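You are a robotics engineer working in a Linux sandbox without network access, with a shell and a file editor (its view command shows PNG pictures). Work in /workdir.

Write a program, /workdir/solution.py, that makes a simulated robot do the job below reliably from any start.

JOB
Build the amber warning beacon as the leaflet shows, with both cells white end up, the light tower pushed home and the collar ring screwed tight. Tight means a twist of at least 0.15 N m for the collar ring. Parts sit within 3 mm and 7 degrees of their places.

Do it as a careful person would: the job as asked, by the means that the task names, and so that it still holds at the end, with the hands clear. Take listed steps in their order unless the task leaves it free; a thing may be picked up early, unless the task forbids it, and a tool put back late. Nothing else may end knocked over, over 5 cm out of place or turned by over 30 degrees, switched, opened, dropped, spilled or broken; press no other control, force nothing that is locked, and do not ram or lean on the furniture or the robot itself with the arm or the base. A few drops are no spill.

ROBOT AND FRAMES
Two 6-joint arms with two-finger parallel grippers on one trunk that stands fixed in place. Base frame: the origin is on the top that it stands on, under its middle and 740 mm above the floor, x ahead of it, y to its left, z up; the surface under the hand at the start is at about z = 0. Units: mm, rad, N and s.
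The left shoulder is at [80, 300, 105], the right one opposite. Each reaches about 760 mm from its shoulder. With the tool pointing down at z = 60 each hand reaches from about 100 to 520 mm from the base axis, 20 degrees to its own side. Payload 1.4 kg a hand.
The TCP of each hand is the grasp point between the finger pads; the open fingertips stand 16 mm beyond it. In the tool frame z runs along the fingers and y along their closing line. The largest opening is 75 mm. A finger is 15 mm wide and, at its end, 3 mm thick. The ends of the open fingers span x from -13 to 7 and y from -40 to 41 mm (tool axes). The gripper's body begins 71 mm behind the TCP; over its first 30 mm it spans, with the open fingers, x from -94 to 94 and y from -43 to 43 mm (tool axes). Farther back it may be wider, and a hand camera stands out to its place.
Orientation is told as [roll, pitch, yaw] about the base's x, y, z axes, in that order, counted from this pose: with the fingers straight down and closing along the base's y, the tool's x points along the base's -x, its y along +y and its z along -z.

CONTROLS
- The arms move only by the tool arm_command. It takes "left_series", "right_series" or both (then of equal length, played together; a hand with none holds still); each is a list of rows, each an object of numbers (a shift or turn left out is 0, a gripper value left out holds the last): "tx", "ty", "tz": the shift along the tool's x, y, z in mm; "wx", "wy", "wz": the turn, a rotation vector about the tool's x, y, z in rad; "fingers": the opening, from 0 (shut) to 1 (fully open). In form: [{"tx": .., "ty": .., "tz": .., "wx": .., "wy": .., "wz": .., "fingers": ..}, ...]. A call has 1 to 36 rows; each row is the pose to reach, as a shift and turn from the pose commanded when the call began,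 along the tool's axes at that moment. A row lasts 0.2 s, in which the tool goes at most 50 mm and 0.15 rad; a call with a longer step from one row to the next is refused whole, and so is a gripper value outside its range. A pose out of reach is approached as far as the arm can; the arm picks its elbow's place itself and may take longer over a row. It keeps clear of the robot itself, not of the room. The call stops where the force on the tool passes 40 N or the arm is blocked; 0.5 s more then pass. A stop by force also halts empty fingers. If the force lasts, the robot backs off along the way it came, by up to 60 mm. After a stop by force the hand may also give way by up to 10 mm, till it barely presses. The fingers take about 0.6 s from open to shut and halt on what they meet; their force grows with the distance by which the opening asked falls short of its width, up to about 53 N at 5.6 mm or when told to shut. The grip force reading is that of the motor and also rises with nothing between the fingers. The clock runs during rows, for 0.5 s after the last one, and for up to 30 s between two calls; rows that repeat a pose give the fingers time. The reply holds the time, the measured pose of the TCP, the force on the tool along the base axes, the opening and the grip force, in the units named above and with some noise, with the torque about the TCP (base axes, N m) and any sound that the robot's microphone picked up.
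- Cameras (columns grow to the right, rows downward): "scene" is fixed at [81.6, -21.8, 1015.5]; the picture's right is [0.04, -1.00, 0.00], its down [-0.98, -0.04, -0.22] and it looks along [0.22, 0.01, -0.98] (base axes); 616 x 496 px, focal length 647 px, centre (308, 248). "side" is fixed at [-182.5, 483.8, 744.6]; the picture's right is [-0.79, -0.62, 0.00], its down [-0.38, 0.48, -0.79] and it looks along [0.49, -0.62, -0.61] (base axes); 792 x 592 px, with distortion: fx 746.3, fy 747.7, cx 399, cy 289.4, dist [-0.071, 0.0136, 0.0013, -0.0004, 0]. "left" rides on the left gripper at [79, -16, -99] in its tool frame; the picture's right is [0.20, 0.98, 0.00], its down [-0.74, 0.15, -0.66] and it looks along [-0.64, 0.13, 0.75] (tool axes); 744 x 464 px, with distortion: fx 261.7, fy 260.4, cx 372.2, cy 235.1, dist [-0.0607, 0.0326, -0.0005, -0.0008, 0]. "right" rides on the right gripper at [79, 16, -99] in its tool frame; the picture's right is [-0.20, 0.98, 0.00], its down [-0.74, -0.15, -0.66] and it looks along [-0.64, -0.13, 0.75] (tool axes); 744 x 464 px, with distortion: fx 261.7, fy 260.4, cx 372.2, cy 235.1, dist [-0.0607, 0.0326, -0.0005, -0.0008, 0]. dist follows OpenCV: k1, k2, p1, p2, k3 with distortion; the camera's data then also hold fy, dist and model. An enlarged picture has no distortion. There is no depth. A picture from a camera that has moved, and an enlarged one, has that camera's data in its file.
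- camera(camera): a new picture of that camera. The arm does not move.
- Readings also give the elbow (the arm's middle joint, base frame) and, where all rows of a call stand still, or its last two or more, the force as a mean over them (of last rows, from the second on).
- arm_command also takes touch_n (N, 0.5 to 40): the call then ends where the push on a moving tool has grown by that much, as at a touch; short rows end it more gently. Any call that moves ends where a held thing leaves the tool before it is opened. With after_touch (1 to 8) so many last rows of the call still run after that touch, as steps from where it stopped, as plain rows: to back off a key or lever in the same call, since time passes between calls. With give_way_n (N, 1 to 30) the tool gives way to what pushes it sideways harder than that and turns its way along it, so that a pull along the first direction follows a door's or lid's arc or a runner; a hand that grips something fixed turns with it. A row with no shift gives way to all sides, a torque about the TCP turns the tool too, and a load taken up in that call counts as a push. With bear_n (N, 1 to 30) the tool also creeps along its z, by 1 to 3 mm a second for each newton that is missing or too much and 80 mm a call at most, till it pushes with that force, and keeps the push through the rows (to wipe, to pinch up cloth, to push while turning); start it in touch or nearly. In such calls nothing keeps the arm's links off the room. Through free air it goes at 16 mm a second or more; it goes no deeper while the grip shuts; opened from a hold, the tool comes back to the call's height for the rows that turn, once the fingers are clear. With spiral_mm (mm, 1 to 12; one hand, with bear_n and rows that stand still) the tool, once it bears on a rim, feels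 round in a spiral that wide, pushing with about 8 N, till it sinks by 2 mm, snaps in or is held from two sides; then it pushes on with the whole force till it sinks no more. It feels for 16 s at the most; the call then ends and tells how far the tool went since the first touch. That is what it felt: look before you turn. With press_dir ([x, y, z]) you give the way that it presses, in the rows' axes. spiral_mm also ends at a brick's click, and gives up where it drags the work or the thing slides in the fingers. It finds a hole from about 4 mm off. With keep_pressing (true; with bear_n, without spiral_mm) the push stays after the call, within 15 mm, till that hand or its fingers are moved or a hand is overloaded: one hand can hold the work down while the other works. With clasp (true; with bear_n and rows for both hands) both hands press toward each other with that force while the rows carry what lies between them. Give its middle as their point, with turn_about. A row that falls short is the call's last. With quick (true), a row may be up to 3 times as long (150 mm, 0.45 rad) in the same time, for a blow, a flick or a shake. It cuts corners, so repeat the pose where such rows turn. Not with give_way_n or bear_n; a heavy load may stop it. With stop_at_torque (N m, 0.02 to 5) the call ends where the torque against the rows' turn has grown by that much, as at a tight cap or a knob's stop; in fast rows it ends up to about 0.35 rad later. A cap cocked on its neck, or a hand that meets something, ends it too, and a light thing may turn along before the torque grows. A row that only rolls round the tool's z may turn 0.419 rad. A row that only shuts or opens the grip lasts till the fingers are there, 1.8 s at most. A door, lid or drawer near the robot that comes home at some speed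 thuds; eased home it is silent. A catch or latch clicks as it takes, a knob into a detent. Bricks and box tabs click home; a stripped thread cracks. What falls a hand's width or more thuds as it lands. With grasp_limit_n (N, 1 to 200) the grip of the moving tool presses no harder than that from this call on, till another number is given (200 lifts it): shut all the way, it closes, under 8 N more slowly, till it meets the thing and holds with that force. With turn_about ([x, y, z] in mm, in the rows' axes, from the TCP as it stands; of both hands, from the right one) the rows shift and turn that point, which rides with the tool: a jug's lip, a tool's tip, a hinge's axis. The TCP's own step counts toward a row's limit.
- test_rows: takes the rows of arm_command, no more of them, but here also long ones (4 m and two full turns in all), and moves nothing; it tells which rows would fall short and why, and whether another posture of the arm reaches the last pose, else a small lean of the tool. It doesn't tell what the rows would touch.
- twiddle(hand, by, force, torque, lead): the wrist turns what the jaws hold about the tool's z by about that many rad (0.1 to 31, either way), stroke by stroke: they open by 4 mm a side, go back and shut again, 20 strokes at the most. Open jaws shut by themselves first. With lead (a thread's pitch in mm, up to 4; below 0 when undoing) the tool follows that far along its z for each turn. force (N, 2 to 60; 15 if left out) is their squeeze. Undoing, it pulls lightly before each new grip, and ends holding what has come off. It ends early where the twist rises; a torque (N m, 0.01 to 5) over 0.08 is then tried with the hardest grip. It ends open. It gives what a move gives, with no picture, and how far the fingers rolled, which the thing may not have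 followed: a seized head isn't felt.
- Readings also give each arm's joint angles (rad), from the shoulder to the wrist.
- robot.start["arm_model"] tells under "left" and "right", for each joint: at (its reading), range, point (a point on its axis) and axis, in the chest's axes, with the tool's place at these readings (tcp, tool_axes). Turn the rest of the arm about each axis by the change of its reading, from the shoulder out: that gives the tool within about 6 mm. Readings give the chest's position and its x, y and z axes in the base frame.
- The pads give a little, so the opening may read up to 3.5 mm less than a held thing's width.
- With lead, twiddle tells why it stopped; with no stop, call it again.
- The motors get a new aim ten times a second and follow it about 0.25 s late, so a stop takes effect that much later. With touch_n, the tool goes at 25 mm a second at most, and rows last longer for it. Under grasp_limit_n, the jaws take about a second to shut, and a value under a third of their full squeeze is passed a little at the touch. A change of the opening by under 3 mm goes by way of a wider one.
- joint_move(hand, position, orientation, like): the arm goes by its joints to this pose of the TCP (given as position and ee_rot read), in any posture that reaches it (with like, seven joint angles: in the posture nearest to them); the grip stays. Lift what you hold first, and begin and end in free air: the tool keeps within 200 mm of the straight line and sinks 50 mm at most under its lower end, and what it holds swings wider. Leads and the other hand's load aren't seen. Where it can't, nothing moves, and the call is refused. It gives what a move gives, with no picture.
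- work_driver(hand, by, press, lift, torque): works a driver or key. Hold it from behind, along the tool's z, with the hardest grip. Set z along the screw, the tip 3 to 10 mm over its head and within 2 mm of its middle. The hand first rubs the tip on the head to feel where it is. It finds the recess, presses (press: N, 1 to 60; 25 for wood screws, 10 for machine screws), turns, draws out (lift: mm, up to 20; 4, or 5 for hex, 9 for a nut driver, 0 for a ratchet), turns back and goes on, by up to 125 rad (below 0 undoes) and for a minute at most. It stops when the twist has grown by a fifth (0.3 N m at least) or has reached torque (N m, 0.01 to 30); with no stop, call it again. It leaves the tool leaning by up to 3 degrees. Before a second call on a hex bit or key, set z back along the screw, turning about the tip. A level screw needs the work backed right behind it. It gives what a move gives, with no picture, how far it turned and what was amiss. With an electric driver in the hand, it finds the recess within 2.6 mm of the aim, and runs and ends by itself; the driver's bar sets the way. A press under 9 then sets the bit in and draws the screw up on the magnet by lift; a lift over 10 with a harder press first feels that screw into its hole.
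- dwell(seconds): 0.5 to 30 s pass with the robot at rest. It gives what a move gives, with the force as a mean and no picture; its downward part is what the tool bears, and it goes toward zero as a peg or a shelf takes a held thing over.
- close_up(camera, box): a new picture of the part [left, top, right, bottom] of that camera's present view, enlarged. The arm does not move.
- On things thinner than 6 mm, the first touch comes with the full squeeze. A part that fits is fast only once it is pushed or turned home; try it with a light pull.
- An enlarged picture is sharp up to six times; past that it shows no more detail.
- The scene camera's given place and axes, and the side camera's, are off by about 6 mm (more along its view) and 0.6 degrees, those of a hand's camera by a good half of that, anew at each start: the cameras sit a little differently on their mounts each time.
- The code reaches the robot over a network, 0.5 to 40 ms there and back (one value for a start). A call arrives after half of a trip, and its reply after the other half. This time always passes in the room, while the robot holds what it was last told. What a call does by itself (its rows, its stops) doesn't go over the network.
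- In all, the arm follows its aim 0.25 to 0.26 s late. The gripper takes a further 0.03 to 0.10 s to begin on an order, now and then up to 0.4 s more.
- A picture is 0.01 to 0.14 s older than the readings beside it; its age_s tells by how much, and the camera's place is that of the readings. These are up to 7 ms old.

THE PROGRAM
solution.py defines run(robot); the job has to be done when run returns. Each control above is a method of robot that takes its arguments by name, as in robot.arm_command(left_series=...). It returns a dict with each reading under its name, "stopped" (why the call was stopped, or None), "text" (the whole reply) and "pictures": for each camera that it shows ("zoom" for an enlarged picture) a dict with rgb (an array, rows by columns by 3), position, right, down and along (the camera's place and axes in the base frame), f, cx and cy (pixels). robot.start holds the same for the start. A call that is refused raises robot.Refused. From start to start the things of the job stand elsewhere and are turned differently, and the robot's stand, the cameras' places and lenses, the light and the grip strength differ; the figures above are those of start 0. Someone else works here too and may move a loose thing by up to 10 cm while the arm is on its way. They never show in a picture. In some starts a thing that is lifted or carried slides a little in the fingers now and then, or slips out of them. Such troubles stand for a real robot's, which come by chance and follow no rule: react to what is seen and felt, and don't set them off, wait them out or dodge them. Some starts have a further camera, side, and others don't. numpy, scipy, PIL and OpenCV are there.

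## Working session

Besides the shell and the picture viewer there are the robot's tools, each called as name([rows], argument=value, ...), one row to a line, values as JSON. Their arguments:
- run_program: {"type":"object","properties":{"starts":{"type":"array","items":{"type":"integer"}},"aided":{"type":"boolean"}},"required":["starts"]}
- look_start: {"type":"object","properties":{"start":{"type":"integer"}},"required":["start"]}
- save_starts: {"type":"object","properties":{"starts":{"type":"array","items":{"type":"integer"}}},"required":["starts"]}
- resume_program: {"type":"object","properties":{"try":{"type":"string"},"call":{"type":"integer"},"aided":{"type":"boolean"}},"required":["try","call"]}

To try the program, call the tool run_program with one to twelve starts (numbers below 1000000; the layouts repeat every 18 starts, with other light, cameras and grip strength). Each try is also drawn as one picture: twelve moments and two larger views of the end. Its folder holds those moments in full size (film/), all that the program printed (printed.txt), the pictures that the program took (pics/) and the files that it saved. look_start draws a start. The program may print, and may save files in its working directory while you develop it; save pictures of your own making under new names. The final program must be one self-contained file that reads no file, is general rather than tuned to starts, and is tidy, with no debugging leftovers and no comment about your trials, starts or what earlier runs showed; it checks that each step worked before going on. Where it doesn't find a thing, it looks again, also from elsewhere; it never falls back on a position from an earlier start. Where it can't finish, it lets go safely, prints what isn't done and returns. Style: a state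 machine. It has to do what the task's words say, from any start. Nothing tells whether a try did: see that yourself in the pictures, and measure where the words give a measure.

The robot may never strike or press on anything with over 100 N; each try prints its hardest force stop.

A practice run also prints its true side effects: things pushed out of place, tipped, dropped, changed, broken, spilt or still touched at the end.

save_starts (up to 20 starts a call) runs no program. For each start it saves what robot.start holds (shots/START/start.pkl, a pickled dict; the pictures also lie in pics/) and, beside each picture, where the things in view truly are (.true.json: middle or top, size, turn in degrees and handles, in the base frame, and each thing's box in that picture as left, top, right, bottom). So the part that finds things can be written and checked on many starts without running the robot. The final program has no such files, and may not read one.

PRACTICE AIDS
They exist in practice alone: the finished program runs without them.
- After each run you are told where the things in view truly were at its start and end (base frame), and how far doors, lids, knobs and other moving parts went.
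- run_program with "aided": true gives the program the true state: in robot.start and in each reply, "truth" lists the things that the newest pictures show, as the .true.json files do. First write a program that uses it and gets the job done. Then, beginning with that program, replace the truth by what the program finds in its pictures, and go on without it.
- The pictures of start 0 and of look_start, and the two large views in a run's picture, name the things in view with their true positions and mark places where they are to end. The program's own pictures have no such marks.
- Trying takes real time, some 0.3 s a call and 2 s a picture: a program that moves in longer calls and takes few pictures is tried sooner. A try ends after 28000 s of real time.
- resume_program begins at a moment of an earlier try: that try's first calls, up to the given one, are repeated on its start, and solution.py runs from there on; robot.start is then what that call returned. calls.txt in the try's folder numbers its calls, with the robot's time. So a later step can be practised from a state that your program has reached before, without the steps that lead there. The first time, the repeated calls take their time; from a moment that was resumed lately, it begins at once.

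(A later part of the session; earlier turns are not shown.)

```bash
cd /workdir && sl(){ awk -F'[][ ]' -v A=$2 -v B=$3 '$2>=A && $2<=B' runs/062_start$1/log.txt | cut -c1-190; }; sl 195 392 412; echo; sl 199 357 376; echo; sl 204 329 348
```

```text
[392 635s]    arm r 1  F [0.2, 0.1, 4.4] T [0.08, -0.13, 0.05] w 57.8 30.9  
[393 635s] look base q 0.88 n 132 moved [-0.08  0.18  0.29] [-0.  0.  0.] sd [1.4 1.4 1.4] -> [ 279.8 -209.5    0.3] yaw -6.7 tilt 0.0
[393 635s] look collar q 0.93 n 129 moved [-0.04 -0.02  0.1 ] [-0.  -0.1 -0. ] sd [2.3 1.1 2.5] -> [ 279.4 -210.    88.6] yaw 38.3 tilt 0.4
[393 635s]   off collar away -0.42 side -0.41 h 46.66 [ 0.1 -0.4  0. ]
[394 638s]    arm r 1  F [0.9, -0.5, 5.3] T [0.11, -0.1, -0.01] w 57.8 31.2  
[395 638s] look base q 0.87 n 131 moved [-0.29  0.26  0.2 ] [-0.1  0.   0. ] sd [1.4 1.4 1.4] -> [ 279.6 -209.4    0.2] yaw -6.7 tilt 0.1
[395 638s] look collar q 0.92 n 127 moved [-0.02 -0.01  0.11] [ 0.  -0.2 -0. ] sd [2.3 1.1 2.5] -> [ 279.4 -209.8   88.4] yaw 38.3 tilt 0.5
[395 638s]   off collar away -0.29 side -0.34 h 46.56 [ 0.2 -0.5  0. ]
[396 640s]    arm r 1  F [-0.3, -0.8, 5.9] T [0.08, -0.11, 0.03] w 57.8 30.5  
[397 640s] look base q 0.91 n 136 moved [0.18 0.12 0.12] [-0.1 -0.   0. ] sd [1.4 1.4 1.4] -> [ 280.  -209.5    0.2] yaw -6.7 tilt 0.1
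[397 640s] look collar q 0.84 n 115 moved [0.86 0.4  0.15] [ 1.6 -3.5  0. ] sd [2.3 1.1 2.5] -> [ 280.7 -209.1   87.1] yaw 38.4 tilt 4.1
[397 640s]   off collar away 0.51 side 0.16 h 45.66 [ 1.5 -3.   0.1]
[398 642s]    arm r 1  F [-1.1, -0.8, 6.3] T [0.16, -0.08, -0.04] w 57.8 31.5  
[399 642s] look base q 0.93 n 137 moved [ 0.06 -0.28  0.37] [-0.1 -0.1 -0. ] sd [1.4 1.4 1.4] -> [ 279.9 -209.9    0.4] yaw -6.7 tilt 0.1
[399 642s] look collar q 0.82 n 113 moved [1.6  0.73 0.  ] [ 2.9 -6.   0. ] sd [2.3 1.1 2.5] -> [ 281.2 -208.6   86.4] yaw 38.3 tilt 6.6
[399 642s]   off collar away 1.54 side 0.88 h 44.51 [ 2.9 -5.9 -0. ]
[399 642s] !! SETBACK fit the collar cannot be brought over its seat as it is held | align:2107 < g:2648 < insert:2117 < g:2648
[399 642s] == RECOVER collar
[400 644s]    arm r 2  F [-0.8, -0.1, -1.5] T [0.0, -0.03, 0.03] w 57.8 31.1  
[400 644s] STATE 400 fit
[400 644s] == FIT collar
[400 644s] INSERT right collar 1
[401 652s]    arm r 21  F [-0.7, 0.4, 0.6] T [-0.03, 0.05, 0.02] w 57.8 31.2  
[401 652s] ALIGN right collar 72 1.5
[402 652s] look base q 0.91 n 127 moved [ 0.68 -0.1  -0.64] [-0.   0.1  0. ] sd [1.5 1.5 1.5] -> [ 280.6 -209.8   -0.6] yaw -6.7 tilt 0.1
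[402 652s] look collar q 0.91 n 157 moved [-0.12  0.08 -0.  ] [0.1 0.1 0. ] sd [1.6 2.  2.5] -> [ 280.  -207.7  110.2] yaw 143.3 tilt 0.6
[402 652s]   off collar away 2.01 side -0.33 h 69.31 [-0.3  0.4 -0. ]
[403 654s]    arm r 1  F [0.3, 2.1, 0.3] T [-0.02, 0.01, -0.01] w 57.8 31.0  
[404 654s] look base q 0.79 n 134 moved [ 1.   -1.5  -0.55] [-0.   0.1  0. ] sd [1.5 1.5 1.5] -> [ 280.9 -211.1   -0.5] yaw -6.7 tilt 0.1
[404 654s] look collar q 0.91 n 158 moved [-0.1   0.19 -0.03] [0. 0. 0.] sd [1.6 2.  2.5] -> [ 280.2 -208.7  110.4] yaw 143.1 tilt 0.5
[404 654s]   off collar away 2.22 side -0.25 h 69.40 [-0.2  0.4 -0.2]
[405 656s]    arm r 1  F [0.0, -0.5, -0.5] T [0.01, -0.01, -0.01] w 57.8 31.5  
[406 656s] look base q 0.79 n 132 moved [ 0.64 -1.16 -0.45] [-0.   0.2  0. ] sd [1.5 1.5 1.5] -> [ 280.7 -210.9   -0.4] yaw -6.7 tilt 0.2
[406 656s] look collar q 0.91 n 157 moved [-0.07  0.16 -0.03] [0. 0. 0.] sd [1.6 2.  2.5] -> [ 280.5 -209.   110.4] yaw 143.2 tilt 0.6
[406 656s]   off collar away 1.62 side -0.46 h 69.41 [-0.2  0.4 -0.1]
[407 658s]    arm r 1  F [1.0, 1.0, 1.5] T [0.01, -0.03, -0.01] w 57.8 31.4  
[408 658s] look base q 0.84 n 134 moved [ 0.8  -0.59 -0.26] [ 0.1  0.1 -0. ] sd [1.5 1.5 1.5] -> [ 280.9 -210.3   -0.3] yaw -6.7 tilt 0.2
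[408 658s] look collar q 0.91 n 157 moved [-0.07  0.08 -0.02] [0. 0. 0.] sd [1.6 2.  2.5] -> [ 281.2 -209.9  113.6] yaw 143.2 tilt 0.5
[408 658s]   off collar away 0.25 side -0.46 h 72.37 [ 0.3 -0.1 -0.1]
[409 661s]    arm r 6  F [0.5, 0.6, 1.5] T [0.01, 0.03, -0.01] w 57.8 31.1  
[409 661s] ALIGN right collar 44 0.9
[410 661s] look base q 0.92 n 121 moved [ 0.8  -0.48  0.25] [-0.   0.1  0. ] sd [1.4 1.4 1.5] -> [ 280.9 -210.2    0.2] yaw -6.7 tilt 0.1
[410 661s] look collar q 0.89 n 122 moved [-0.06  0.04  0.01] [-0. -0.  0.] sd [1.6 2.  2.5] -> [ 281.1 -210.6   87.1] yaw 143.4 tilt 0.3
[410 661s]   off collar away -0.48 side 0.03 h 45.40 [ 0.3 -0.2  0.1]
[411 665s]    arm r 7  F [0.7, 0.5, 0.8] T [-0.01, 0.01, -0.02] w 57.8 31.3  
[411 665s] ENTER right collar
[411 665s] ALIGN right collar 14 0.45 
[412 665s] look base q 0.75 n 73 moved [ 0.66 -0.27 -0.57] [0.4 0.2 0. ] sd [1.4 1.4 1.4] -> [ 280.8 -210.    -0.6] yaw -6.7 tilt 0.5
[412 665s] look collar q 0.81 n 82 moved [-0.02  0.01  0.19] [ 0. -0.  0.] sd [1.6 2.  2.5] -> [ 281.7 -210.4   57.1] yaw 143.5 tilt 0.3
[412 665s]   off collar away -0.41 side -0.61 h 16.04 [-0.2 -0.3  0.2]

[357 619s]    arm r 1  F [0.7, 0.1, 0.1] T [-0.02, -0.01, 0.02] w 63.7 0.1  
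[358 619s] look lens q 0.89 n 113 moved [0.32 0.98 0.07] [ 0.5 -0.2 -0. ] sd [1.5 1.5 1.5] -> [ 343.3 -283.    -0. ] yaw 5.5 tilt 0.6
[359 620s]    arm r 2  F [0.2, 0.0, 0.0] T [0.0, -0.01, 0.02] w 48.8 0.1  
[360 621s]    arm r 1 {'grasp_limit_n': 15} F [0.1, 1.6, -0.3] T [0.0, -0.01, 0.0] w 43.3 13.4  
[361 623s]    arm r 7  F [0.5, 0.1, -1.0] T [0.01, -0.03, 0.02] w 43.3 13.7  
[362 623s] look lens q 0.85 n 88 moved [-0.83 -1.02  0.2 ] [-1.2  1.1  0. ] sd [1.1 2.3 2.5] -> [ 343.2 -284.4   48.6] yaw 5.0 tilt 1.7
[362 623s] STATE 362 fit
[362 623s] == FIT lens
[362 623s] INSERT right lens 0
[363 628s]    arm r 15  F [1.8, 1.7, 0.4] T [-0.02, 0.0, -0.01] w 43.3 13.2  
[363 628s] ALIGN right lens 62 1.5
[364 628s] look base q 0.85 n 188 moved [-0.95  0.13  1.29] [ 0.  -0.2 -0. ] sd [1.6 1.6 1.4] -> [ 280.4 -119.2    1.3] yaw 10.0 tilt 0.3
[364 628s] look lens q 0.84 n 87 moved [0.65 0.45 0.45] [ 0.8 -1.1  0. ] sd [1.9 1.7 2.5] -> [ 282.5 -118.6  115. ] yaw -20.0 tilt 1.6
[364 628s]   off lens away 2.41 side -0.77 h 63.43 [ 0.5 -0.9  0. ]
[364 628s] !! SETBACK fit the lens cannot be brought over its seat as it is held | align:2107 < g:2648 < insert:2117 < g:2648
[364 628s] == RECOVER lens
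[364 628s] STATE 364 fit
[364 628s] == FIT lens
[364 628s] INSERT right lens 0
[365 632s]    arm r 11  F [0.1, 0.9, 0.3] T [-0.03, -0.02, 0.0] w 43.3 13.5  
[365 632s] ALIGN right lens 62 1.5
[366 632s] look base q 0.81 n 176 moved [ 0.24 -0.33  1.11] [-0.1 -0.2  0. ] sd [1.5 1.5 1.4] -> [ 281.2 -119.6    1.1] yaw 10.0 tilt 0.3
[366 632s] look lens q 0.74 n 76 moved [-1.24  0.46  0.26] [ 0.5  1.5 -0. ] sd [2.5 0.6 2.5] -> [ 279.4 -118.4  112. ] yaw -64.8 tilt 1.2
[366 632s]   off lens away -1.12 side 0.52 h 60.52 [-0.   0.6  0.2]
[367 635s]    arm r 8  F [-0.3, -0.3, 0.2] T [-0.01, 0.05, 0.01] w 43.3 13.5  
[367 635s] ALIGN right lens 24 0.9
[368 635s] look base q 0.89 n 171 moved [-0.02  0.02  0.69] [-0.1 -0.2 -0.3] sd [1.5 1.5 1.4] -> [ 281.  -119.3    0.7] yaw 9.7 tilt 0.3
[368 635s] look lens q 0.82 n 84 moved [ 0.65 -0.06  0.42] [-0.3 -1.3  0. ] sd [2.5 0.6 2.5] -> [ 281.2 -119.2   76.3] yaw -64.7 tilt 1.4
[368 635s]   off lens away 0.43 side 0.08 h 25.31 [-0.2 -0.6  0.5]
[369 638s]    arm r 4  F [-0.5, 1.3, 0.4] T [-0.04, 0.05, -0.01] w 43.3 13.7  
[369 638s] ENTER right lens
[369 638s] ALIGN right lens 7 0.45 
[370 638s] look base q 0.89 n 135 moved [-0.01 -0.17  0.17] [ 0.  -0.1 -0. ] sd [1.5 1.5 1.4] -> [ 281.1 -119.5    0.2] yaw 10.0 tilt 0.2
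[370 638s] look lens q 0.89 n 91 moved [0.06 0.02 0.2 ] [-0.  -0.3  0. ] sd [2.5 0.6 2.5] -> [ 280.9 -119.5   60.2] yaw -65.1 tilt 1.1
[370 638s]   off lens away 0.04 side -0.03 h 9.80 [-0.1 -0.5 -0.1]
[371 640s]    arm r 1  F [0.1, -0.3, -0.5] T [0.0, 0.0, 0.05] w 43.3 13.6  
[372 640s] look base q 0.89 n 137 moved [-0.24 -0.07  0.19] [ 0.1 -0.  -0. ] sd [1.5 1.5 1.4] -> [ 280.8 -119.5    0.3] yaw 10.0 tilt 0.1
[372 640s] look lens q 0.87 n 90 moved [-0.02  0.06  0.19] [-0.  -0.3 -0. ] sd [2.5 0.6 2.5] -> [ 280.9 -119.3   58. ] yaw -65.2 tilt 0.8
[372 640s]   off lens away 0.17 side 0.19 h 7.56 [ 0.3 -0.3 -0.2]
[373 643s]    arm r 7  F [-1.4, -1.2, 1.0] T [-0.05, -0.05, -0.03] w 43.3 13.3  
[374 643s] look base q 0.85 n 131 moved [-0.22 -0.23  0.14] [-0. -0. -0.] sd [1.5 1.4 1.4] -> [ 280.8 -119.6    0.2] yaw 10.0 tilt 0.1
[374 643s] look lens q 0.84 n 86 moved [ 0.08 -0.03  0.2 ] [-0.2 -0.5 -0. ] sd [2.5 0.6 2.5] -> [ 281.4 -119.7   49.6] yaw -65.3 tilt 0.9
[374 643s]   off lens away 0.65 side 0.06 h -0.78 [ 0.2 -0.4 -0.3]
[375 646s]    arm r 2  F [-0.3, 0.4, 0.2] T [-0.01, -0.01, 0.02] w 55.2 0.1  
[376 646s]    arm r 1 {'grasp_limit_n': 200} F [-0.9, -0.1, -0.1] T [-0.01, 0.02, 0.01] w 55.2 0.0  

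[329 527s]    arm r 2  F [0.0, -0.4, 0.7] T [-0.01, 0.0, 0.05] w 63.9 0.0  
[330 527s] look lens q 0.90 n 113 moved [ 0.33  0.44 -0.28] [-0.8 -0.4  0. ] sd [1.5 1.5 1.4] -> [ 360.4 -336.8   -0.3] yaw -6.6 tilt 0.9
[331 529s]    arm r 2  F [0.6, -0.3, 0.6] T [-0.01, -0.02, -0.03] w 49.0 0.1  
[332 530s]    arm r 1 {'grasp_limit_n': 15} F [0.6, -0.8, 0.7] T [0.0, -0.05, 0.01] w 42.8 13.8  
[333 532s]    arm r 7  F [0.6, 0.2, -1.3] T [0.01, -0.01, 0.0] w 42.8 13.5  
[334 532s] look lens q 0.88 n 89 moved [-0.69  1.01  0.2 ] [ 0.9  0.4 -0. ] sd [1.8 1.9 2.5] -> [ 358.1 -335.6   45. ] yaw -8.6 tilt 0.8
[334 532s] STATE 334 fit
[334 532s] == FIT lens
[334 532s] INSERT right lens 0
[335 537s]    arm r 19  F [-1.3, 0.3, -0.8] T [0.02, 0.02, 0.04] w 42.8 14.1  
[335 537s] ALIGN right lens 62 1.5
[336 537s] look base q 0.88 n 192 moved [-0.93 -0.49  1.37] [-0.1 -0.2 -0.2] sd [1.6 1.5 1.4] -> [ 369.1 -269.7    1.4] yaw 34.6 tilt 0.3
[336 537s] look lens q 0.75 n 76 moved [0.86 0.2  0.41] [ 0.4 -1.5  0. ] sd [2.2 1.2 2.5] -> [ 370.1 -268.4  112.7] yaw 64.7 tilt 1.7
[336 537s]   off lens away 1.46 side 0.82 h 61.05 [ 0.4 -0.9  0.1]
[336 537s] !! SETBACK fit the lens cannot be brought over its seat as it is held | align:2107 < g:2648 < insert:2117 < g:2648
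[336 537s] == RECOVER lens
[337 539s]    arm r 1  F [-0.1, -0.3, -0.1] T [0.02, -0.01, 0.02] w 42.8 14.0  
[337 539s] STATE 337 fit
[337 539s] == FIT lens
[337 539s] INSERT right lens 0
[338 543s]    arm r 14  F [0.5, -0.6, 0.4] T [0.0, 0.02, 0.0] w 42.8 14.5  
[338 543s] ALIGN right lens 62 1.5
[339 543s] look base q 0.84 n 187 moved [-0.29 -0.65  1.26] [0.3 0.1 0.3] sd [1.6 1.6 1.4] -> [ 369.5 -269.9    1.3] yaw 35.1 tilt 0.2
[339 543s] look lens q 0.86 n 87 moved [0.1  0.06 0.26] [ 0.4 -0.3 -0. ] sd [0.6 2.5 2.5] -> [ 370.6 -269.9  113.9] yaw 124.6 tilt 0.5
[339 543s]   off lens away 0.39 side -0.95 h 62.34 [-0.3 -0.1 -0.5]
[340 546s]    arm r 8  F [2.6, 0.3, 1.2] T [-0.02, 0.03, 0.0] w 42.8 14.0  
[340 546s] ALIGN right lens 24 0.9
[341 546s] look base q 0.92 n 170 moved [-0.24 -0.32  0.49] [ 0.1  0.2 -0.2] sd [1.5 1.5 1.4] -> [ 369.6 -269.7    0.5] yaw 34.7 tilt 0.1
[341 546s] look lens q 0.89 n 90 moved [0.18 0.13 0.23] [ 0.6 -0.4  0. ] sd [0.6 2.5 2.5] -> [ 370.5 -269.9   76.7] yaw 125.0 tilt 0.6
[341 546s]   off lens away -0.05 side -0.74 h 25.92 [-0.  -0.2  0.3]
[342 549s]    arm r 1  F [0.1, 0.4, 0.8] T [0.03, 0.01, 0.08] w 42.8 14.2  
[343 549s] look base q 0.88 n 156 moved [-0.03 -0.34  0.53] [ 0.1  0.1 -0. ] sd [1.5 1.5 1.4] -> [ 369.7 -269.8    0.6] yaw 34.8 tilt 0.0
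[343 549s] look lens q 0.85 n 86 moved [0.16 0.07 0.18] [ 0.4 -0.4  0. ] sd [0.6 2.5 2.5] -> [ 370.  -270.2   75. ] yaw 124.9 tilt 0.6
[343 549s]   off lens away -0.40 side -0.17 h 24.27 [-0.  -0.1  0.1]
[344 552s]    arm r 4  F [-0.7, -0.5, 0.6] T [0.02, 0.0, -0.02] w 42.8 14.1  
[344 552s] ENTER right lens
[344 552s] ALIGN right lens 7 0.45 
[345 552s] look base q 0.96 n 143 moved [-0.15 -0.35  0.38] [ 0.   0.2 -0. ] sd [1.5 1.5 1.4] -> [ 369.6 -269.8    0.4] yaw 34.8 tilt 0.1
[345 552s] look lens q 0.89 n 90 moved [0.13 0.04 0.24] [ 0.4 -0.3  0. ] sd [0.6 2.5 2.5] -> [ 369.9 -270.1   59.9] yaw 125.0 tilt 0.7
[345 552s]   off lens away -0.31 side -0.11 h 9.23 [ 0.  -0.4  0.2]
[346 554s]    arm r 1  F [-2.0, -0.7, -1.6] T [-0.02, 0.0, 0.01] w 42.8 14.8  
[347 554s] look base q 0.96 n 145 moved [-0.61 -1.14  0.45] [ 0.1  0.2 -0. ] sd [1.4 1.4 1.4] -> [ 369.2 -270.6    0.5] yaw 34.8 tilt 0.2
[347 554s] look lens q 0.87 n 88 moved [0.2  0.07 0.18] [ 0.4 -0.4  0. ] sd [0.6 2.5 2.5] -> [ 370.2 -270.7   57.4] yaw 124.8 tilt 0.6
[347 554s]   off lens away 0.05 side -0.77 h 6.78 [ 0.1 -0.2 -0.1]
[348 556s]    arm r 1  F [0.1, -0.2, -0.3] T [0.01, -0.04, -0.01] w 42.8 14.0  
```

```bash
cd /workdir && cat src/50_plan.py
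```

```text
# ---------------------------------------------------------------- choosing grasps and places

class Handling:
    """How a kind of part is taken and put in: its width, the height of the fingertips above its foot (`lying`: along
    it), how much wider the fingers open to take it and to leave it, and their force. On the way down it is lined up
    at the heights `stops` above its seat, it could catch on a rim at `entry`, and it is let go at one of `releases`."""

    def __init__(self, width, tips, spare, clear, force, stops=(), entry=None, releases=(0,), lying=None):
        self.width, self.tips, self.spare, self.clear, self.force = width, tips, spare, clear, force
        self.stops, self.entry, self.releases, self.lying = stops, entry, releases, lying


HANDLING = {
    "base": Handling(54.6, 22.0, 20, 20, 25),
    "cell": Handling(15.0, 18.0, 16, 4.5, 20, (26, 18), NECK_TOP - WELL_FLOOR, (3, 7, 10), lying=19.5),
    "board": Handling(12.0, 4.6, 16, 5, 20, (20, 11), POST_TIP - POST_SHOULDER),
    "tower": Handling(13.0, 14.0, 16, 5, 30, (22, 12.5), BLADE_LENGTH, (3,), lying=10.5),
    "seal": Handling(4.4, 1.3, 14, 3.2, 38, (64, 30), None, (22, 28)),
    "lens": Handling(44.0, 22.0, 20, 12, 15, (62, 24, 7), 3.3),
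    "collar": Handling(58.5, 8.0, 16, 13, 35, (72, 44, 14), 10, (1,)),
}
# A part that has fallen over, by its kind and its quarter turns: where along its axis it is taken, its width there,
# and between which tilts, in degrees, it is let go so that it comes to rest nearer to upright.
RIGHTING = {
    ("cell", 2): (13.0, 15.0, (88, 120)),
    ("board", 1): (0.6, 37.1, (0, 55)), ("board", 2): (0.6, 37.1, (55, 76)),
    ("lens", 1): (40.0, 43.2, (0, 14)), ("lens", 2): (40.0, 43.2, (92, 120)),
    ("collar", 1): (9.0, 58.5, (0, 35)), ("collar", 2): (9.0, 58.5, (86, 97)),
}
PINCH_WIDTH, PINCH_DEPTH, PINCH_LIFT, SLAB_SPOT = 49.7, 6.3, 20.0, np.array([80.0, 0, HOLDER_TOP])
TIP_EDGE, TIP_HALF = np.array([1.15, 0, FINGERTIP]), 5.85
YAWS, SKEWS, HOVER = np.arange(24) * 15 * DEG, np.array([0, -13, 13, -26, 26]) * DEG, 25.0


def pitched(yaw, pitch):
    return rot(UP * yaw) @ rot([0, pitch, 0]) @ TOOL_DOWN


def overturned(part):
    return (part.kind, part.quarters) in RIGHTING


class Grasp:
    """The pose of the tool in a part's frame, at the `approach` and (`local`) once the closing fingers have turned
    the part by `skew`. Grasps of one `family` lead to the same choice of poses at the seat."""

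    def __init__(self, part, tip, yaw, pitch, width, cost, family, skew=0.0):
        turn, to_part = pitched(yaw, pitch), inverse(part.level)
        tool = frame(tip + UP * TIP_HALF * abs(np.sin(pitch)) - turn @ TIP_EDGE, turn)
        self.local, self.approach = to_part @ tool, to_part @ upright(tip, skew) @ frame(-tip) @ tool
        self.width, self.family = width, family
        self.cost = cost + 12 * max(abs((part.pose @ self.local)[2, 1]) - 0.05, 0) + 5 * abs(skew)
        handling, self.span = HANDLING[part.kind], width + 26 * abs(skew)
        self.opening = min(self.span + (handling.clear if part.parent else handling.spare), FULL_OPENING)
        self.rise = max(part.points[:, 2].max() - tip[2], 0) + 14


def grasps(part, final=False):
    """The ways of taking a part as it is or, if `final`, for putting it on its seat. The seal ring is taken by its
    wall; round its boss there is no room for that, and it is pinched from outside."""
    handling, pose, skews = HANDLING[part.kind], part.level, [0.0] if part.parent else SKEWS
    if overturned(part):
        return righting_grasps(part)
    if part.quarters:
        footward = np.arctan2(-pose[1, 2], -pose[0, 2])
        tip = apply(pose, UP * handling.lying) * [1, 1, 0] + UP * max(pose[2, 3] - 5.0, 1.8)
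        return [Grasp(part, tip, footward + back * np.pi, pitch * DEG, handling.width,
                      abs(pitch - (35 if back else -35)) / 30 + 3 * back, (back, pitch), skew)
                for skew in skews for back in (0, 1) for pitch in (-35, -30, -24, -18, -12, -6, 0, 12, 24, 30, 35)]
    tip, pitches = pose[:3, 3] + UP * handling.tips, (0, -12, -24, -35, 15)
    if part.on_boss and not final:
        tip[2] = max(pose[2, 3] - PINCH_DEPTH, HOLDER_TOP + 1.3)
        return [Grasp(part, tip, yaw, pitch * DEG, PINCH_WIDTH, abs(pitch) / 25, (yaw, pitch)) for yaw in YAWS for pitch in pitches]
    if part.kind == "seal":
        return [Grasp(part, apply(pose @ upright(0 * UP, yaw), [0, side * SEAL_WALL, handling.tips]), yaw_of(pose) + yaw,
                      pitch * DEG, handling.width, abs(pitch) / 15, (side, pitch))
                for yaw in YAWS for side in (-1, 1) for pitch in pitches]
    if part.kind in ("board", "tower"):
        widths = (12.0, 17.0) if part.kind == "board" else (13.0, 13.0)
        return [Grasp(part, tip, yaw_of(pose) + k * np.pi / 2, pitch * DEG, widths[k % 2], abs(pitch) / 25, (k, pitch), skew)
                for skew in skews for k in range(4) for pitch in pitches]
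    return [Grasp(part, tip, yaw_of(pose) + yaw, pitch * DEG, handling.width, abs(pitch) / 25,
                  (yaw, pitch) if part.shape.period else pitch) for yaw in YAWS for pitch in pitches]


def righting_grasps(part):
    """The ways of taking an overturned part across its middle; the camera sees it best at a pitch above zero."""
    (along, width, _), pose, found = RIGHTING[part.kind, part.quarters], part.level, []
    yaws = YAWS if part.quarters == 2 else np.arctan2(pose[1, 2], pose[0, 2]) + np.array([0, np.pi])
    for yaw, pitch in itertools.product(yaws, np.array([-44, -36, -24, 0, 24, 32, 38, 44]) * DEG):
        tip = apply(pose, UP * along) + 5 * pitched(yaw, pitch)[:, 2] - UP * TIP_HALF * abs(np.sin(pitch))
        grasp = Grasp(part, tip, yaw, pitch, width, 1 - pitch, pitch if part.quarters == 2 else (yaw, pitch))
        if part.shape.distance(apply(grasp.local, hand_spheres(round(width + 1), "right")[:, :3])).min() > 0:
            found.append(grasp)
    return found


class Plan:
    """An arm takes a part by `grasp` and puts it at `seat` on the base, or else down at `spot` on the table."""

    def __init__(self, arm, grasp, seat=None, release=0.0, spot=None):
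        self.arm, self.grasp, self.seat, self.release, self.spot = arm, grasp, seat, release, spot


class Planner:
    """Chooses grasps and places. To take a part that is `cramped`, the hand may pass more closely by other things."""

    def __init__(self, world):
        self.world, self.arms, self.base, self.cramped = world, world.arms, world.base, set()

    def strain(self, arm, tool, opening, gap, load=None, skip=()):
        """How awkward a pose of the tool is; infinite where it is out of reach or nearer than `gap` to anything.
        Postures near those in which something went wrong count as more awkward."""
        q = arm.joints_for(tool, 3 * DEG)
        if q is None or lowest(self.world.hand(arm, q, opening)) < 1.2:
            return np.inf
        room = self.world.room(arm, q, opening, load, skip)
        if room < gap:
            return np.inf
        return (2 * max(0, 1 - arm.slack(q) / (20 * DEG)) ** 2 + 2 * max(0, 1 - room / (4 * gap)) ** 2
                + 0.15 * abs(q[5]) + 0.15 * abs(q[4])
                + sum(np.exp(-norm(q - failed) ** 2 / 0.1) for other, failed in self.world.shunned if other is arm))

    def pick_cost(self, arm, part, tool, grasp):
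        """The fingertips may come close to what the part rests on, be that the base or the holder."""
        gap, skip = 0.5 if part.parent else 1.0 if part in self.cramped else 3.0, [part]
        if part.kind == "seal" and (part.on_boss or self.strain(arm, tool, grasp.opening, 0.5, skip=skip) < np.inf):
            skip.append(self.world.holder)
        cost = grasp.cost + self.strain(arm, tool, grasp.opening, gap, skip=skip)
        if cost < np.inf:
            cost += 0.3 * self.strain(arm, shifted(tool, UP * grasp.rise), grasp.opening, 1.5 * gap, skip=skip)
            cost += self.screening(part, tool @ inverse(grasp.local), (tool @ arm.mount)[:3, 3])
        return cost

    def screening(self, part, pose, eye):
        """How much it counts that other things hide a part at this pose from an eye."""
        centre, shares = apply(pose, part.shape.cloud.mean(0)), np.linspace(0.3, 0.9, 12)
        line = eye + shares[:, None] * (centre - eye)
        gaps = [(other.shape.distance(apply(inverse(other.pose), line)) / shares).min()
                for other in self.world.around(part, centre) if not carried_by(part, [other, other.parent])
                and not carried_by(other, [part]) and (part.kind, other.kind) != ("seal", "holder")]
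        return float(np.clip(2 - min(gaps, default=np.inf) / 5, 0, 3))

    def seats(self, part):
        """Where a part may go, in the base's frame."""
        fitted = [other for other in self.world.parts if other.fitted]
        if part.kind == "cell":
            taken = [other.local[0, 3] for other in fitted if other.kind == "cell"]
            places = [(x, 0, WELL_FLOOR) for x in (-WELL_X, WELL_X) if all(abs(x - other) > 5 for other in taken)]
        else:
            places = [(0, 0, SEAT_HEIGHTS[part.kind])]
        return [upright(place, yaw) for place in places for yaw in ((0, np.pi) if part.shape.period else YAWS)]

    def best_seat(self, arm, part, local, width, enough=0.0, gap=1.0):
        """The cost, seat and height of release that suit a part held with the tool at `local`."""
        handling, best = HANDLING[part.kind], (np.inf, None, None)
        opening = min(width + handling.clear, FULL_OPENING)
        for seat, (rank, release) in itertools.product(self.seats(part), enumerate(handling.releases)):
            tool = self.base.pose @ seat @ local
            cost = 0.5 * rank
            if cost < best[0]:
                cost += self.strain(arm, shifted(tool, UP * release), opening, gap, skip=[part])
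            if cost < best[0]:
                cost += 0.3 * self.strain(arm, shifted(tool, UP * handling.stops[0]), opening, 2 * gap, skip=[part])
            if cost < best[0]:
                best = cost, seat, release
            if best[0] < enough:
                break
        return best

    def picks(self, part):
        """The best way of taking a part for each arm and family of grasps, as (cost, arm, grasp), best first."""
        best = {}
        for arm, grasp in itertools.product(self.arms, grasps(part)):
            cost = self.pick_cost(arm, part, part.pose @ grasp.approach, grasp) + arm.handicap
            if cost < best.get((arm, grasp.family), [np.inf])[0]:
                best[arm, grasp.family] = cost, arm, grasp
        return sorted(best.values(), key=first)

    def direct(self, part):
        """The best plan that takes a part from where it is to its seat, if there is one."""
        best = np.inf, None
        for cost, arm, grasp in self.picks(part):
            if cost < best[0]:
                more, seat, release = self.best_seat(arm, part, grasp.local, grasp.width)
                if cost + more < best[0]:
                    best = cost + more, Plan(arm, grasp, seat, release)
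        return best

    def spots(self, part, ideal, room=20.0):
        """Places on the table with this much room round a part, those nearest to `ideal` first."""
        reach = np.linalg.norm(part.points[:, :2] - part.pose[:2, 3], axis=1).max()
        places = np.array([(x, y, 2.0) for x in range(130, 421, 15) for y in range(-480, 121, 15)], float)
        for thing in self.world.fixtures + self.world.obstacles + self.world.parts:
            if not carried_by(thing, [part]):
                places = places[thing.shape.distance(apply(inverse(thing.pose), places)) > reach + thing.margin + room]
        return places[np.argsort(np.linalg.norm(places[:, :2] - ideal[:2], axis=1))] * [1, 1, 0]

    def moved(self, part, place, turn):
        """The pose of a part when it is turned and set down at another place on the table."""
        pose = frame(place, rot(UP * turn) @ part.level[:3, :3])
        return shifted(pose, -UP * apply(pose, part.shape.cloud)[:, 2].min())

    def finals(self, part, within=0.0):
        """The grasps by which a part can be put on its seat, as (cost, arm, grasp): the best, and all within so much."""
        options = [(grasp.cost + arm.handicap, arm, grasp) for arm, grasp in itertools.product(self.arms, grasps(part, True))]
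        seat_costs, found, best = {}, [], np.inf
        for cost, arm, grasp in sorted(options, key=first):
            if cost > best + within:
                break
            if (arm, grasp.family) not in seat_costs:
                seat_costs[arm, grasp.family] = self.best_seat(arm, part, grasp.local, grasp.width, enough=0.5)[0]
            found.append((cost + seat_costs[arm, grasp.family], arm, grasp))
            best = min(best, found[-1][0])
        return sorted((item for item in found if item[0] < min(best + within + 1e-6, np.inf)), key=first)

    def carry(self, part, picks, pose, limit):
        """The best of these picks by which a part can also be set down at `pose`, as a plan."""
        costs = [(cost + self.pick_cost(arm, part, pose @ grasp.local, grasp) - grasp.cost, arm, grasp)
                 for cost, arm, grasp in picks]
        cost, arm, grasp = min(costs, key=first, default=(np.inf, None, None))
        return Plan(arm, grasp, spot=pose) if cost < np.inf and cost < picks[0][0] + limit else None

    def staged(self, part):
        """A plan that sets a part down where and how it can be taken straight to its seat, if there is one."""
        finals, picks = self.finals(part, 0.3), self.picks(part)[:4]
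        finals = finals[::max(1, len(finals) // 6)]
        for limit in (0.8, 2.0, 6.0) if finals and picks else ():
            ideal = finals[0][1].before(part.pose[:3, 3], 310)
            for place, turn in itertools.product(self.spots(part, ideal)[:120:4], sorted(wrapped(YAWS), key=abs)):
                pose = self.moved(part, place, turn)
                if any(self.pick_cost(arm, part, pose @ grasp.local, grasp) < grasp.cost + limit for _, arm, grasp in finals):
                    plan = self.carry(part, picks, pose, limit)
                    if plan:
                        return plan
        return None

    def clearing(self, part):
        """The nearest loose part that can be moved away from this one, with the plan for it; None if there is none."""
        loose = [other for other in self.world.around(part, part.middle)
                 if other.kind in SEAT_HEIGHTS and not (other.parent or other.lost or other.on_boss)]
        for other in sorted(loose, key=lambda other: norm(other.middle - part.middle)):
            picks = self.picks(other)[:4]
            for limit, (_, arm, _) in itertools.product((1.0, 4.0), picks[:1]):
                for place in self.spots(other, arm.before(other.middle, 300), 30)[:300:3]:
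                    if min(norm(place - thing.middle) for thing in (part, self.base)) > 130:
                        pose = self.moved(other, place, arm.bearing(place) - arm.bearing(other.middle))
                        plan = self.carry(other, picks, pose, limit)
                        if plan:
                            return other, plan
        return None

    def righting(self, part):
        """A plan that swings an overturned part toward upright and lets it go as close to the table as the hand
        can be. Failing that, one that lays it down with its foot toward the front, where this is easier."""
        picks, (least, most), options = self.picks(part), RIGHTING[part.kind, part.quarters][2], []
        for (cost, arm, grasp), pitch in itertools.product(picks, np.arange(-76, 77, 2) * DEG):
            tool, hand = frame(rotation=pitched(0, pitch)), hand_spheres(round(grasp.opening), arm.side)
            pose = tool @ inverse(grasp.local)
            foot, tilt = apply(pose, part.shape.cloud)[:, 2].min(), tilt_of(pose) / DEG
            drop = max(foot + 4 - lowest(np.c_[apply(tool, hand[:, :3]), hand[:, 3]]), 0)
            if least <= tilt <= most:
                options.append((cost + drop / 8 + (tilt - least) / 10, arm, grasp, shifted(pose, UP * (drop - foot))))
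        places = {arm: self.spots(part, arm.before(part.middle, 320), 45)[:100:5] for arm in self.arms}
        for _, arm, grasp, posture in sorted(options, key=first)[:40]:
            for place, yaw in itertools.product(places[arm], YAWS):
                spot = posed(part.shape, posture, place, yaw)
                if all(self.strain(arm, shifted(spot, UP * height) @ grasp.local, grasp.opening, 8, skip=[part]) < 1.2
                       for height in (0, HOVER)):
                    return Plan(arm, grasp, spot=spot)
        arm, footward = self.arms[0], np.arctan2(-part.pose[1, 2], -part.pose[0, 2])
        for off, place in itertools.product((0, 0.7, -0.7, 1.4, -1.4), places[arm]):
            plan = self.carry(part, picks, self.moved(part, place, arm.bearing(place) + off - footward), 6.0)
            if plan:
                return plan
        return None

    def unseating(self, part):
        """A plan that takes the seal ring from its boss straight across to the holder's slab, or else to the table."""
        holder, picks = self.world.holder, self.picks(part)[:30]
        slab = [] if holder.lost else [apply(holder.pose, SLAB_SPOT)]
        for limit, place in itertools.product((2.5, 6.0), slab + list(self.spots(part, part.middle)[:40:4])):
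            shift = place + UP * (PINCH_DEPTH + 2.7) - part.pose[:3, 3]
            way = [share * shift * [1, 1, 0] + UP * PINCH_LIFT for share in (0.25, 0.5, 0.75, 1)] + [shift]
            for cost, arm, grasp in picks:
                tools = (shifted(part.pose @ grasp.local, step) for step in way)
                if all(cost + self.strain(arm, tool, grasp.opening, 3, skip=[part, holder]) < picks[0][0] + limit for tool in tools):
                    return Plan(arm, grasp, spot=shifted(part.pose, shift))
        return None

    def aside(self, arm, part):
        """A free place at which the held part can be laid down, or else be let go as it is, close to the table."""
        spots = self.spots(part, arm.before(part.middle, 300))[:160:8]
        as_held, opening = shifted(part.pose, -UP * part.points[:, 2].min()), min(arm.opening + 12, FULL_OPENING)
        postures = [posture for posture in POSTURES[part.kind] if posture[2, 3] < 10] + [as_held]
        for posture, drop, place, yaw in itertools.product(postures, (0, 4, 10), spots, YAWS):
            spot = shifted(posed(part.shape, posture, place, yaw), UP * drop)
            if all(self.strain(arm, shifted(spot, UP * height) @ inverse(part.local), opening, 3, skip=[part]) < 2
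                   for height in (0, HOVER)):
                return spot
        raise Setback(f"no place to lay the {part.kind} down")

    def astride(self, yaw, tips, base=None):
        """The tool pointing down along the beacon's axis, with the fingertips at this height."""
        turn, base = rot(UP * yaw) @ TOOL_DOWN, self.base.pose if base is None else base
        return frame(apply(base, UP * tips) - turn @ TIP_EDGE, turn)

    def outward(self, arm):
        return arm.bearing(self.base.middle)

    def free_yaws(self, arm):
        """The longest run of yaws, in clockwise order, through which the hand can turn astride the beacon."""
        yaws = self.outward(arm) + np.arange(120, -121, -6) * DEG
        runs = itertools.groupby(yaws, lambda yaw: self.strain(arm, self.astride(yaw, 45), 72, 8, skip=[self.base]) < np.inf)
        return max((list(run) for free, run in runs if free), key=len, default=[])

    def stroke(self, arm):
        yaws = self.free_yaws(arm)
        if len(yaws) < 12:
            raise Setback("no room to turn the hand about the beacon")
        return yaws

    def hemmed_in(self, part):
        """Whether there is no easy way to take a part."""
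        return all(self.pick_cost(arm, part, part.pose @ grasp.approach, grasp) > grasp.cost + 2.5
                   for arm, grasp in itertools.product(self.arms, grasps(part)))

    def site_cost(self, pose, parts, limit=np.inf):
        """How awkward it is to fit these parts with the base at this pose. Near the trunk the arm has little room."""
        base, mark = self.base, self.base.mark
        base.mark = Landmark(pose, NUDGED)
        strokes = len(self.free_yaws(self.arms[0]))
        total = 4 * max(0, 1 - strokes / 34) + max(0, 260 - norm(pose[:2, 3])) / 60 if strokes > 15 else np.inf
        for part in sorted(parts, key=lambda part: not part.quarters):
            if total < limit:
                total += min(map(first, self.finals(part)), default=np.inf) + 8 * self.hemmed_in(part)
        base.mark = mark
        return total

    def site(self, parts):
        """A plan that sets the base where these parts are easier to fit; None if it stands well enough."""
        base, picks = self.base, self.picks(self.base)
        best = self.site_cost(base.pose, parts) - 1.2, None
        if not picks or best[0] < 0.4 * len(parts) - 1.2:
            return None
        arm, here = self.arms[0], base.middle
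        for place, side in itertools.product([here, *self.spots(base, arm.before(here, 285))[:240:6]], (-30 * DEG, 30 * DEG)):
            turn = wrapped(arm.bearing(place) + side - yaw_of(base.pose), np.pi)
            pose, effort = self.moved(base, place, turn), norm(place - here) / 300
            cost = effort + self.site_cost(pose, parts, best[0] - effort)
            plan = self.carry(base, picks[:12], pose, 2.0) if cost < best[0] else None
            if plan:
                best = cost, plan
        return best[1]

    def viewpoints(self, arm, part, yaws=(0, -0.7, 0.7, -1.4, 1.4)):
        """Poses of the tool from which the hand's camera sees a part well, the best first."""
        target = part.middle + UP * self.world.top(part)
        for gap, yaw, pitch in itertools.product((40, 60, 85), yaws, (0, -18, -35, -50)):
            turn = pitched(arm.bearing(target) + yaw, pitch * DEG)
            tool = frame(target - turn @ [12, 0, FINGERTIP + gap], turn)
            if self.strain(arm, tool, FULL_OPENING, 12) < 3:
                yield tool
```

```bash
cd /workdir && sl(){ awk -F'[][ ]' -v A=$2 -v B=$3 '$2>=A && $2<=B' runs/062_start$1/log.txt | cut -c1-170; }; sl 195 360 392 | grep -v "arm r"; cat src/12_parts.py
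```

```text
[360 596s] look base q 0.90 n 156 moved [-0.18  0.53  0.48] [-0.  -0.1  0. ] sd [1.4 1.4 1.4] -> [ 280.2 -209.6    0.5] yaw -6.7 tilt 0.2
[360 596s] look lens q 0.93 n 84 moved [ 1.16  0.19 -0.4 ] [ 0.3 -1.8 -0. ] sd [2.3 1.2 2.5] -> [ 281.9 -208.8   49.7] yaw -21.6 tilt 2.2
[360 596s]   off lens away 0.69 side 0.42 h -0.42 [ 0.  -0.1  0.1]
[363 600s] STATE 363 check
[363 600s] == CHECK lens
[363 600s] INSPECT base lens
[365 602s] look base q 0.89 n 143 moved [-0.14 -0.34  0.66] [ 0.  -0.1  0. ] sd [2.1 2.1 1.5] -> [ 280.3 -210.4    0.7] yaw -6.7 tilt 0.1
[365 602s] look lens q 0.86 n 110 moved [-2.22 -0.51 -1.43] [-1.6  4.4 -0. ] sd [1. 1. 2.] -> [ 277.9 -211.    49.2] yaw -21.7 tilt 4.6
[365 602s] STATE 365 fetch
[365 602s] == FETCH collar
[365 602s] DIRECT collar
[365 602s] direct => (np.float64(0.4), ('right', 0, 'skew 0', 1, False)) cpu 1.0
[365 602s] PICK right collar 
[367 606s] look collar q 0.92 n 167 moved [ 0.05 -0.05 -0.5 ] [-0.1 -0.  -0. ] sd [1.6 1.6 1.5] -> [ 328.2 -369.9   -0.5] yaw 1.7 tilt 0.1
[370 609s] look collar q 0.91 n 165 moved [ 0.44  0.08 -0.36] [-0.1 -0.1  0. ] sd [1.5 1.5 1.5] -> [ 328.6 -369.8   -0.4] yaw 1.7 tilt 0.2
[377 614s] look collar q 0.89 n 162 moved [ 0.28  0.52 -0.37] [-0.2  0.  -0. ] sd [1.5 1.5 1.5] -> [ 328.5 -369.3   -0.4] yaw 1.7 tilt 0.2
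[381 618s] look collar q 0.93 n 161 moved [-0.01 -0.04  0.25] [-0.2 -0.1  0. ] sd [2.4 0.8 2.5] -> [ 327.2 -368.9   23.4] yaw 1.7 tilt 0.3
[381 618s] STATE 381 fit
[381 618s] == FIT collar
[381 618s] INSERT right collar 1
[382 623s] ALIGN right collar 72 1.5
[383 623s] look base q 0.90 n 142 moved [-0.87  0.13  0.34] [-0.  0.  0.] sd [1.6 1.6 1.4] -> [ 279.5 -210.2    0.3] yaw -6.7 tilt 0.0
[383 623s] look collar q 0.95 n 164 moved [ 0.01 -0.    0.06] [-0.  -0.1 -0. ] sd [2.3 1.1 2.5] -> [ 281.9 -210.4  115.2] yaw 38.2 tilt 0.3
[383 623s]   off collar away 2.31 side -0.72 h 73.22 [-0.1 -0.3 -0.1]
[385 625s] look base q 0.89 n 136 moved [-0.46  0.62  0.71] [-0.  -0.1 -0. ] sd [1.5 1.5 1.4] -> [ 279.6 -209.6    0.7] yaw -6.7 tilt 0.2
[385 625s] look collar q 0.95 n 164 moved [-0.02 -0.05  0.09] [-0.1 -0.  -0. ] sd [2.3 1.1 2.5] -> [ 279.2 -210.6  114.2] yaw 38.2 tilt 0.3
[385 625s]   off collar away -0.46 side -0.87 h 71.92 [-0.1 -0.1 -0.1]
[386 628s] ALIGN right collar 44 0.9
[387 628s] look base q 0.89 n 131 moved [-0.25  0.64  0.26] [-0.1 -0.  -0. ] sd [1.5 1.5 1.4] -> [ 279.7 -209.4    0.3] yaw -6.7 tilt 0.1
[387 628s] look collar q 0.94 n 131 moved [-0.11 -0.05  0.12] [-0.   0.1 -0. ] sd [2.3 1.1 2.5] -> [ 278.9 -210.3   88.6] yaw 38.3 tilt 0.3
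[387 628s]   off collar away -0.88 side -0.77 h 46.71 [ 0.  -0.2 -0. ]
[389 631s] look base q 0.89 n 135 moved [-0.24  0.42  0.41] [-0.1 -0.   0. ] sd [1.5 1.5 1.4] -> [ 279.6 -209.5    0.4] yaw -6.7 tilt 0.1
[389 631s] look collar q 0.94 n 130 moved [-0.05 -0.03  0.12] [-0. -0. -0.] sd [2.3 1.1 2.5] -> [ 279.  -210.2   88.7] yaw 38.5 tilt 0.3
[389 631s]   off collar away -0.70 side -0.61 h 46.66 [ 0.1 -0.3  0.1]
[391 633s] look base q 0.89 n 132 moved [0.13 0.47 0.22] [-0.  -0.1  0. ] sd [1.5 1.5 1.4] -> [ 280.  -209.3    0.3] yaw -6.7 tilt 0.1
[391 633s] look collar q 0.95 n 132 moved [-0.05 -0.03  0.1 ] [-0. -0. -0.] sd [2.3 1.1 2.5] -> [ 279.4 -210.    88.5] yaw 38.5 tilt 0.4
[391 633s]   off collar away -0.63 side -0.53 h 46.68 [ 0.1 -0.3  0.1]
# ---------------------------------------------------------------- the parts, each in its own frame (z up, 0 at its foot)

WELL_X, WELL_FLOOR, NECK_TOP = 9.2, 38.5, 53.3
POST_Y, POST_SHOULDER, POST_TIP = 14.4, 65.5, 74.0
SEAL_HEIGHT, SEAL_WALL, HOLDER_TOP = 3.5, 22.7, 16.0
SOCKET_TOP, TOWER_HALF, TOWER_HEIGHT, BLADE_LENGTH = 11.6, 6.3, 23.6, 8.1
BLADE_POINTS = np.array([(x, 0, z) for x in (-3.35, 3.35) for z in np.linspace(-1.5, -6, 8)])
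SEAT_HEIGHTS = {"cell": WELL_FLOOR, "board": 66.0, "tower": 66.0 + SOCKET_TOP, "seal": 46.0, "lens": 50.0, "collar": 41.5}


def base_shape():
    edges = [Rim(29.75, 0, "dark", "up", "near"), Rim(29.75, 7.65, "dark", "in", "far"),
             Flank((29.75, 0), (29.75, 7.65), "dark"), Rim(27.2, 7.65, "yellow", "up", "near"),
             Flank((27.3, 15), (27.3, 32), "yellow"), Rim(24.65, 33, "yellow", "out", "near"),
             Flank((24.9, 38), (24.9, 43), "dark"), Rim(24.8, 44, "dark", "in", "far"),
             Rim(20.05, NECK_TOP, "dark", "in", "far"), Rim(20.05, NECK_TOP, "faint", "down", "near")]
    solids = [Tube(29.75, 0, 7.65), Tube(27.2, 0, 32.7), Tube(24.65, 0, 44), Tube(20.05, 0, NECK_TOP - 0.8)]
    for k in (-1, 1):
        well, post = (k * WELL_X, 0), (0, k * POST_Y)
        edges += [Rim(8.5, NECK_TOP, "faint", "in", "near", well, seen=ASLANT),
                  Rim(8.15, NECK_TOP - 0.8, "faint", "in", "far", well, seen=ASLANT),
                  Rim(8.1, NECK_TOP, "light", "in", "near", well, seen=STEEP),
                  Flank((2.65, NECK_TOP), (2.65, POST_SHOULDER), "faint", post),
                  Flank((1.66, POST_SHOULDER), (1.66, 70.8), "dark", post),
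                  Flank((1.66, 70.8), (0.4, POST_TIP), "dark", post)]
        solids += [Tube(2.65, 0, POST_SHOULDER, at=post), Tube(1.66, 0, 71, at=post), Tube(0.9, 0, POST_TIP, at=post)]
    return Shape(edges, solids, np.pi)


def cell_shape():
    return Shape([Rim(7.5, 0, "blue", "up", "near", seen=ABOVE), Flank((7.5, 0), (7.5, 18.1), "blue"),
                  Rim(7.75, 18.1, "blue", "down", "near"), Flank((7.75, 18.1), (7.75, 25.5), "white"),
                  Rim(7.55, 25.5, "white", "in", "far"), Rim(4.32, 25.5, "dark"), Rim(3.03, 26.6, "dark", "out"),
                  Rim(7.5, 0, "blue", "in", "far"), Rim(7.65, 25.3, "white", "down", "near", seen=BELOW)],
                 [Tube(7.5, 0, 25.5), Tube(2.9, 0, 26.6)])


def board_shape():
    socket = (-8.48, -6.0, 1.3), (8.48, 6.0, SOCKET_TOP)
    edges = caps((18.55, -0.2), (18.55, 1.3), "white") + box_outline(*socket, "dark")
    for y in (-POST_Y, POST_Y):
        edges += [Rim(3.25, 1.3, "yellow", at=(0, y), seen=ABOVE), Rim(2.3, 1.3, "yellow", "out", at=(0, y), seen=ABOVE),
                  Rim(2.3, -0.2, "dark", at=(0, y), seen=BELOW)]
    return Shape(edges, [Tube(18.55, -0.3, 1.4), Box(*socket)], np.pi)


def tower_shape():
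    """The foot of the tower is that of its white body; the blades reach below it."""
    body = (-TOWER_HALF, -TOWER_HALF, 0), (TOWER_HALF, TOWER_HALF, TOWER_HEIGHT)
    edges = box_outline(*body, "white")
    for quarter, z in itertools.product(range(4), (4.4, 11.8, 19.2)):
        turn = rot(UP * quarter * np.pi / 2)
        lamp = [(TOWER_HALF + 0.35, 2.57 * a, z + 2.57 * b) for a, b in ((-1, -1), (1, -1), (1, 1), (-1, 1))]
        edges += outline(lamp @ turn.T, "yellow", turn[:, 0])
    for x in (-3.35, 3.35):
        edges += [Line((x + k * 1.52, 0, 0), (x + k * 1.52, 0, 2 - BLADE_LENGTH), "yellow", (-k, 0, 0)) for k in (-1, 1)]
        edges += [Line((x - 0.4, 0, -BLADE_LENGTH), (x + 0.4, 0, -BLADE_LENGTH), "yellow", UP)]
    return Shape(edges, [Box(*body)], np.pi)


def seal_shape():
    return Shape([Rim(24.65, 0, "red", "up", "near"), Rim(24.5, SEAL_HEIGHT, "red", "in", "far"),
                  Rim(20.6, SEAL_HEIGHT, "red", "out", "near"), Rim(20.9, SEAL_HEIGHT, "light", "out", "far")],
                 [Tube(24.65, 0, SEAL_HEIGHT, 20.6)])


def lens_shape():
    return Shape(caps((24.6, 0), (19.6, 58.7), "amber") + [Flank((22.2, 14), (21.25, 52), "amber")],
                 [Tube(24.8, 0, 2.5), Tube(21.2, 0, 55), Tube(19.3, 0, 58.2), Tube(12, 0, 62)])


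def collar_shape():
    bore = [Rim(23.05, 19.5, "dark", "out", "near", seen=ABOVE), Rim(25.8, 0, "dark", "up", "far", seen=ABOVE),
            Rim(25.8, 0, "dark", "out", "near", seen=BELOW), Rim(23.05, 19.5, "dark", "out", seen=BELOW)]
    return Shape(caps((29.45, 0), (28.25, 19.5), "dark") + [Flank((29.25, 2), (29.25, 17.5), "dark")] + bore,
                 [Tube(29.2, 0, 17, 26.0), Tube(28.2, 17, 19.5, 23.05)])


def holder_shape():
    """The pink slab on whose boss the seal ring comes; the boss is at its origin."""
    slab = (-34, -36, 3), (110, 36, HOLDER_TOP)
    pockets = [Rim(8.1, HOLDER_TOP, "dark", at=(55.9, y)) for y in (-18, 18)]
    return Shape(box_outline(*slab, "red") + pockets, [Box((-36, -38, 0), (112, 38, 3)), Box(*slab), Tube(19.5, 0, 29.5)], 2 * np.pi)


def tipped(tilt, height, roll=0.0):
    return frame(UP * height, rot([tilt * DEG, 0, 0]) @ rot(UP * roll * DEG))


SHAPES = {"base": base_shape(), "cell": cell_shape(), "board": board_shape(), "tower": tower_shape(),
          "seal": seal_shape(), "lens": lens_shape(), "collar": collar_shape(), "holder": holder_shape()}
# The ways in which things are laid out, and the further ways in which they may come to rest once they are disturbed.
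POSTURES = {kind: [frame()] for kind in SHAPES} | {
    "cell": [frame(), tipped(90, 7.5)], "tower": [tipped(90, 6.65), tipped(90, 6.65, 90)], "seal": [frame(UP * 25), frame()]}
FALLEN = {"cell": [tipped(180, 26.6)], "board": [tipped(180, SOCKET_TOP)], "seal": [frame(UP * HOLDER_TOP)],
          "lens": [tipped(94, 24.8), tipped(180, 62)], "collar": [tipped(90, 29.3), tipped(180, 19.5)]}
```

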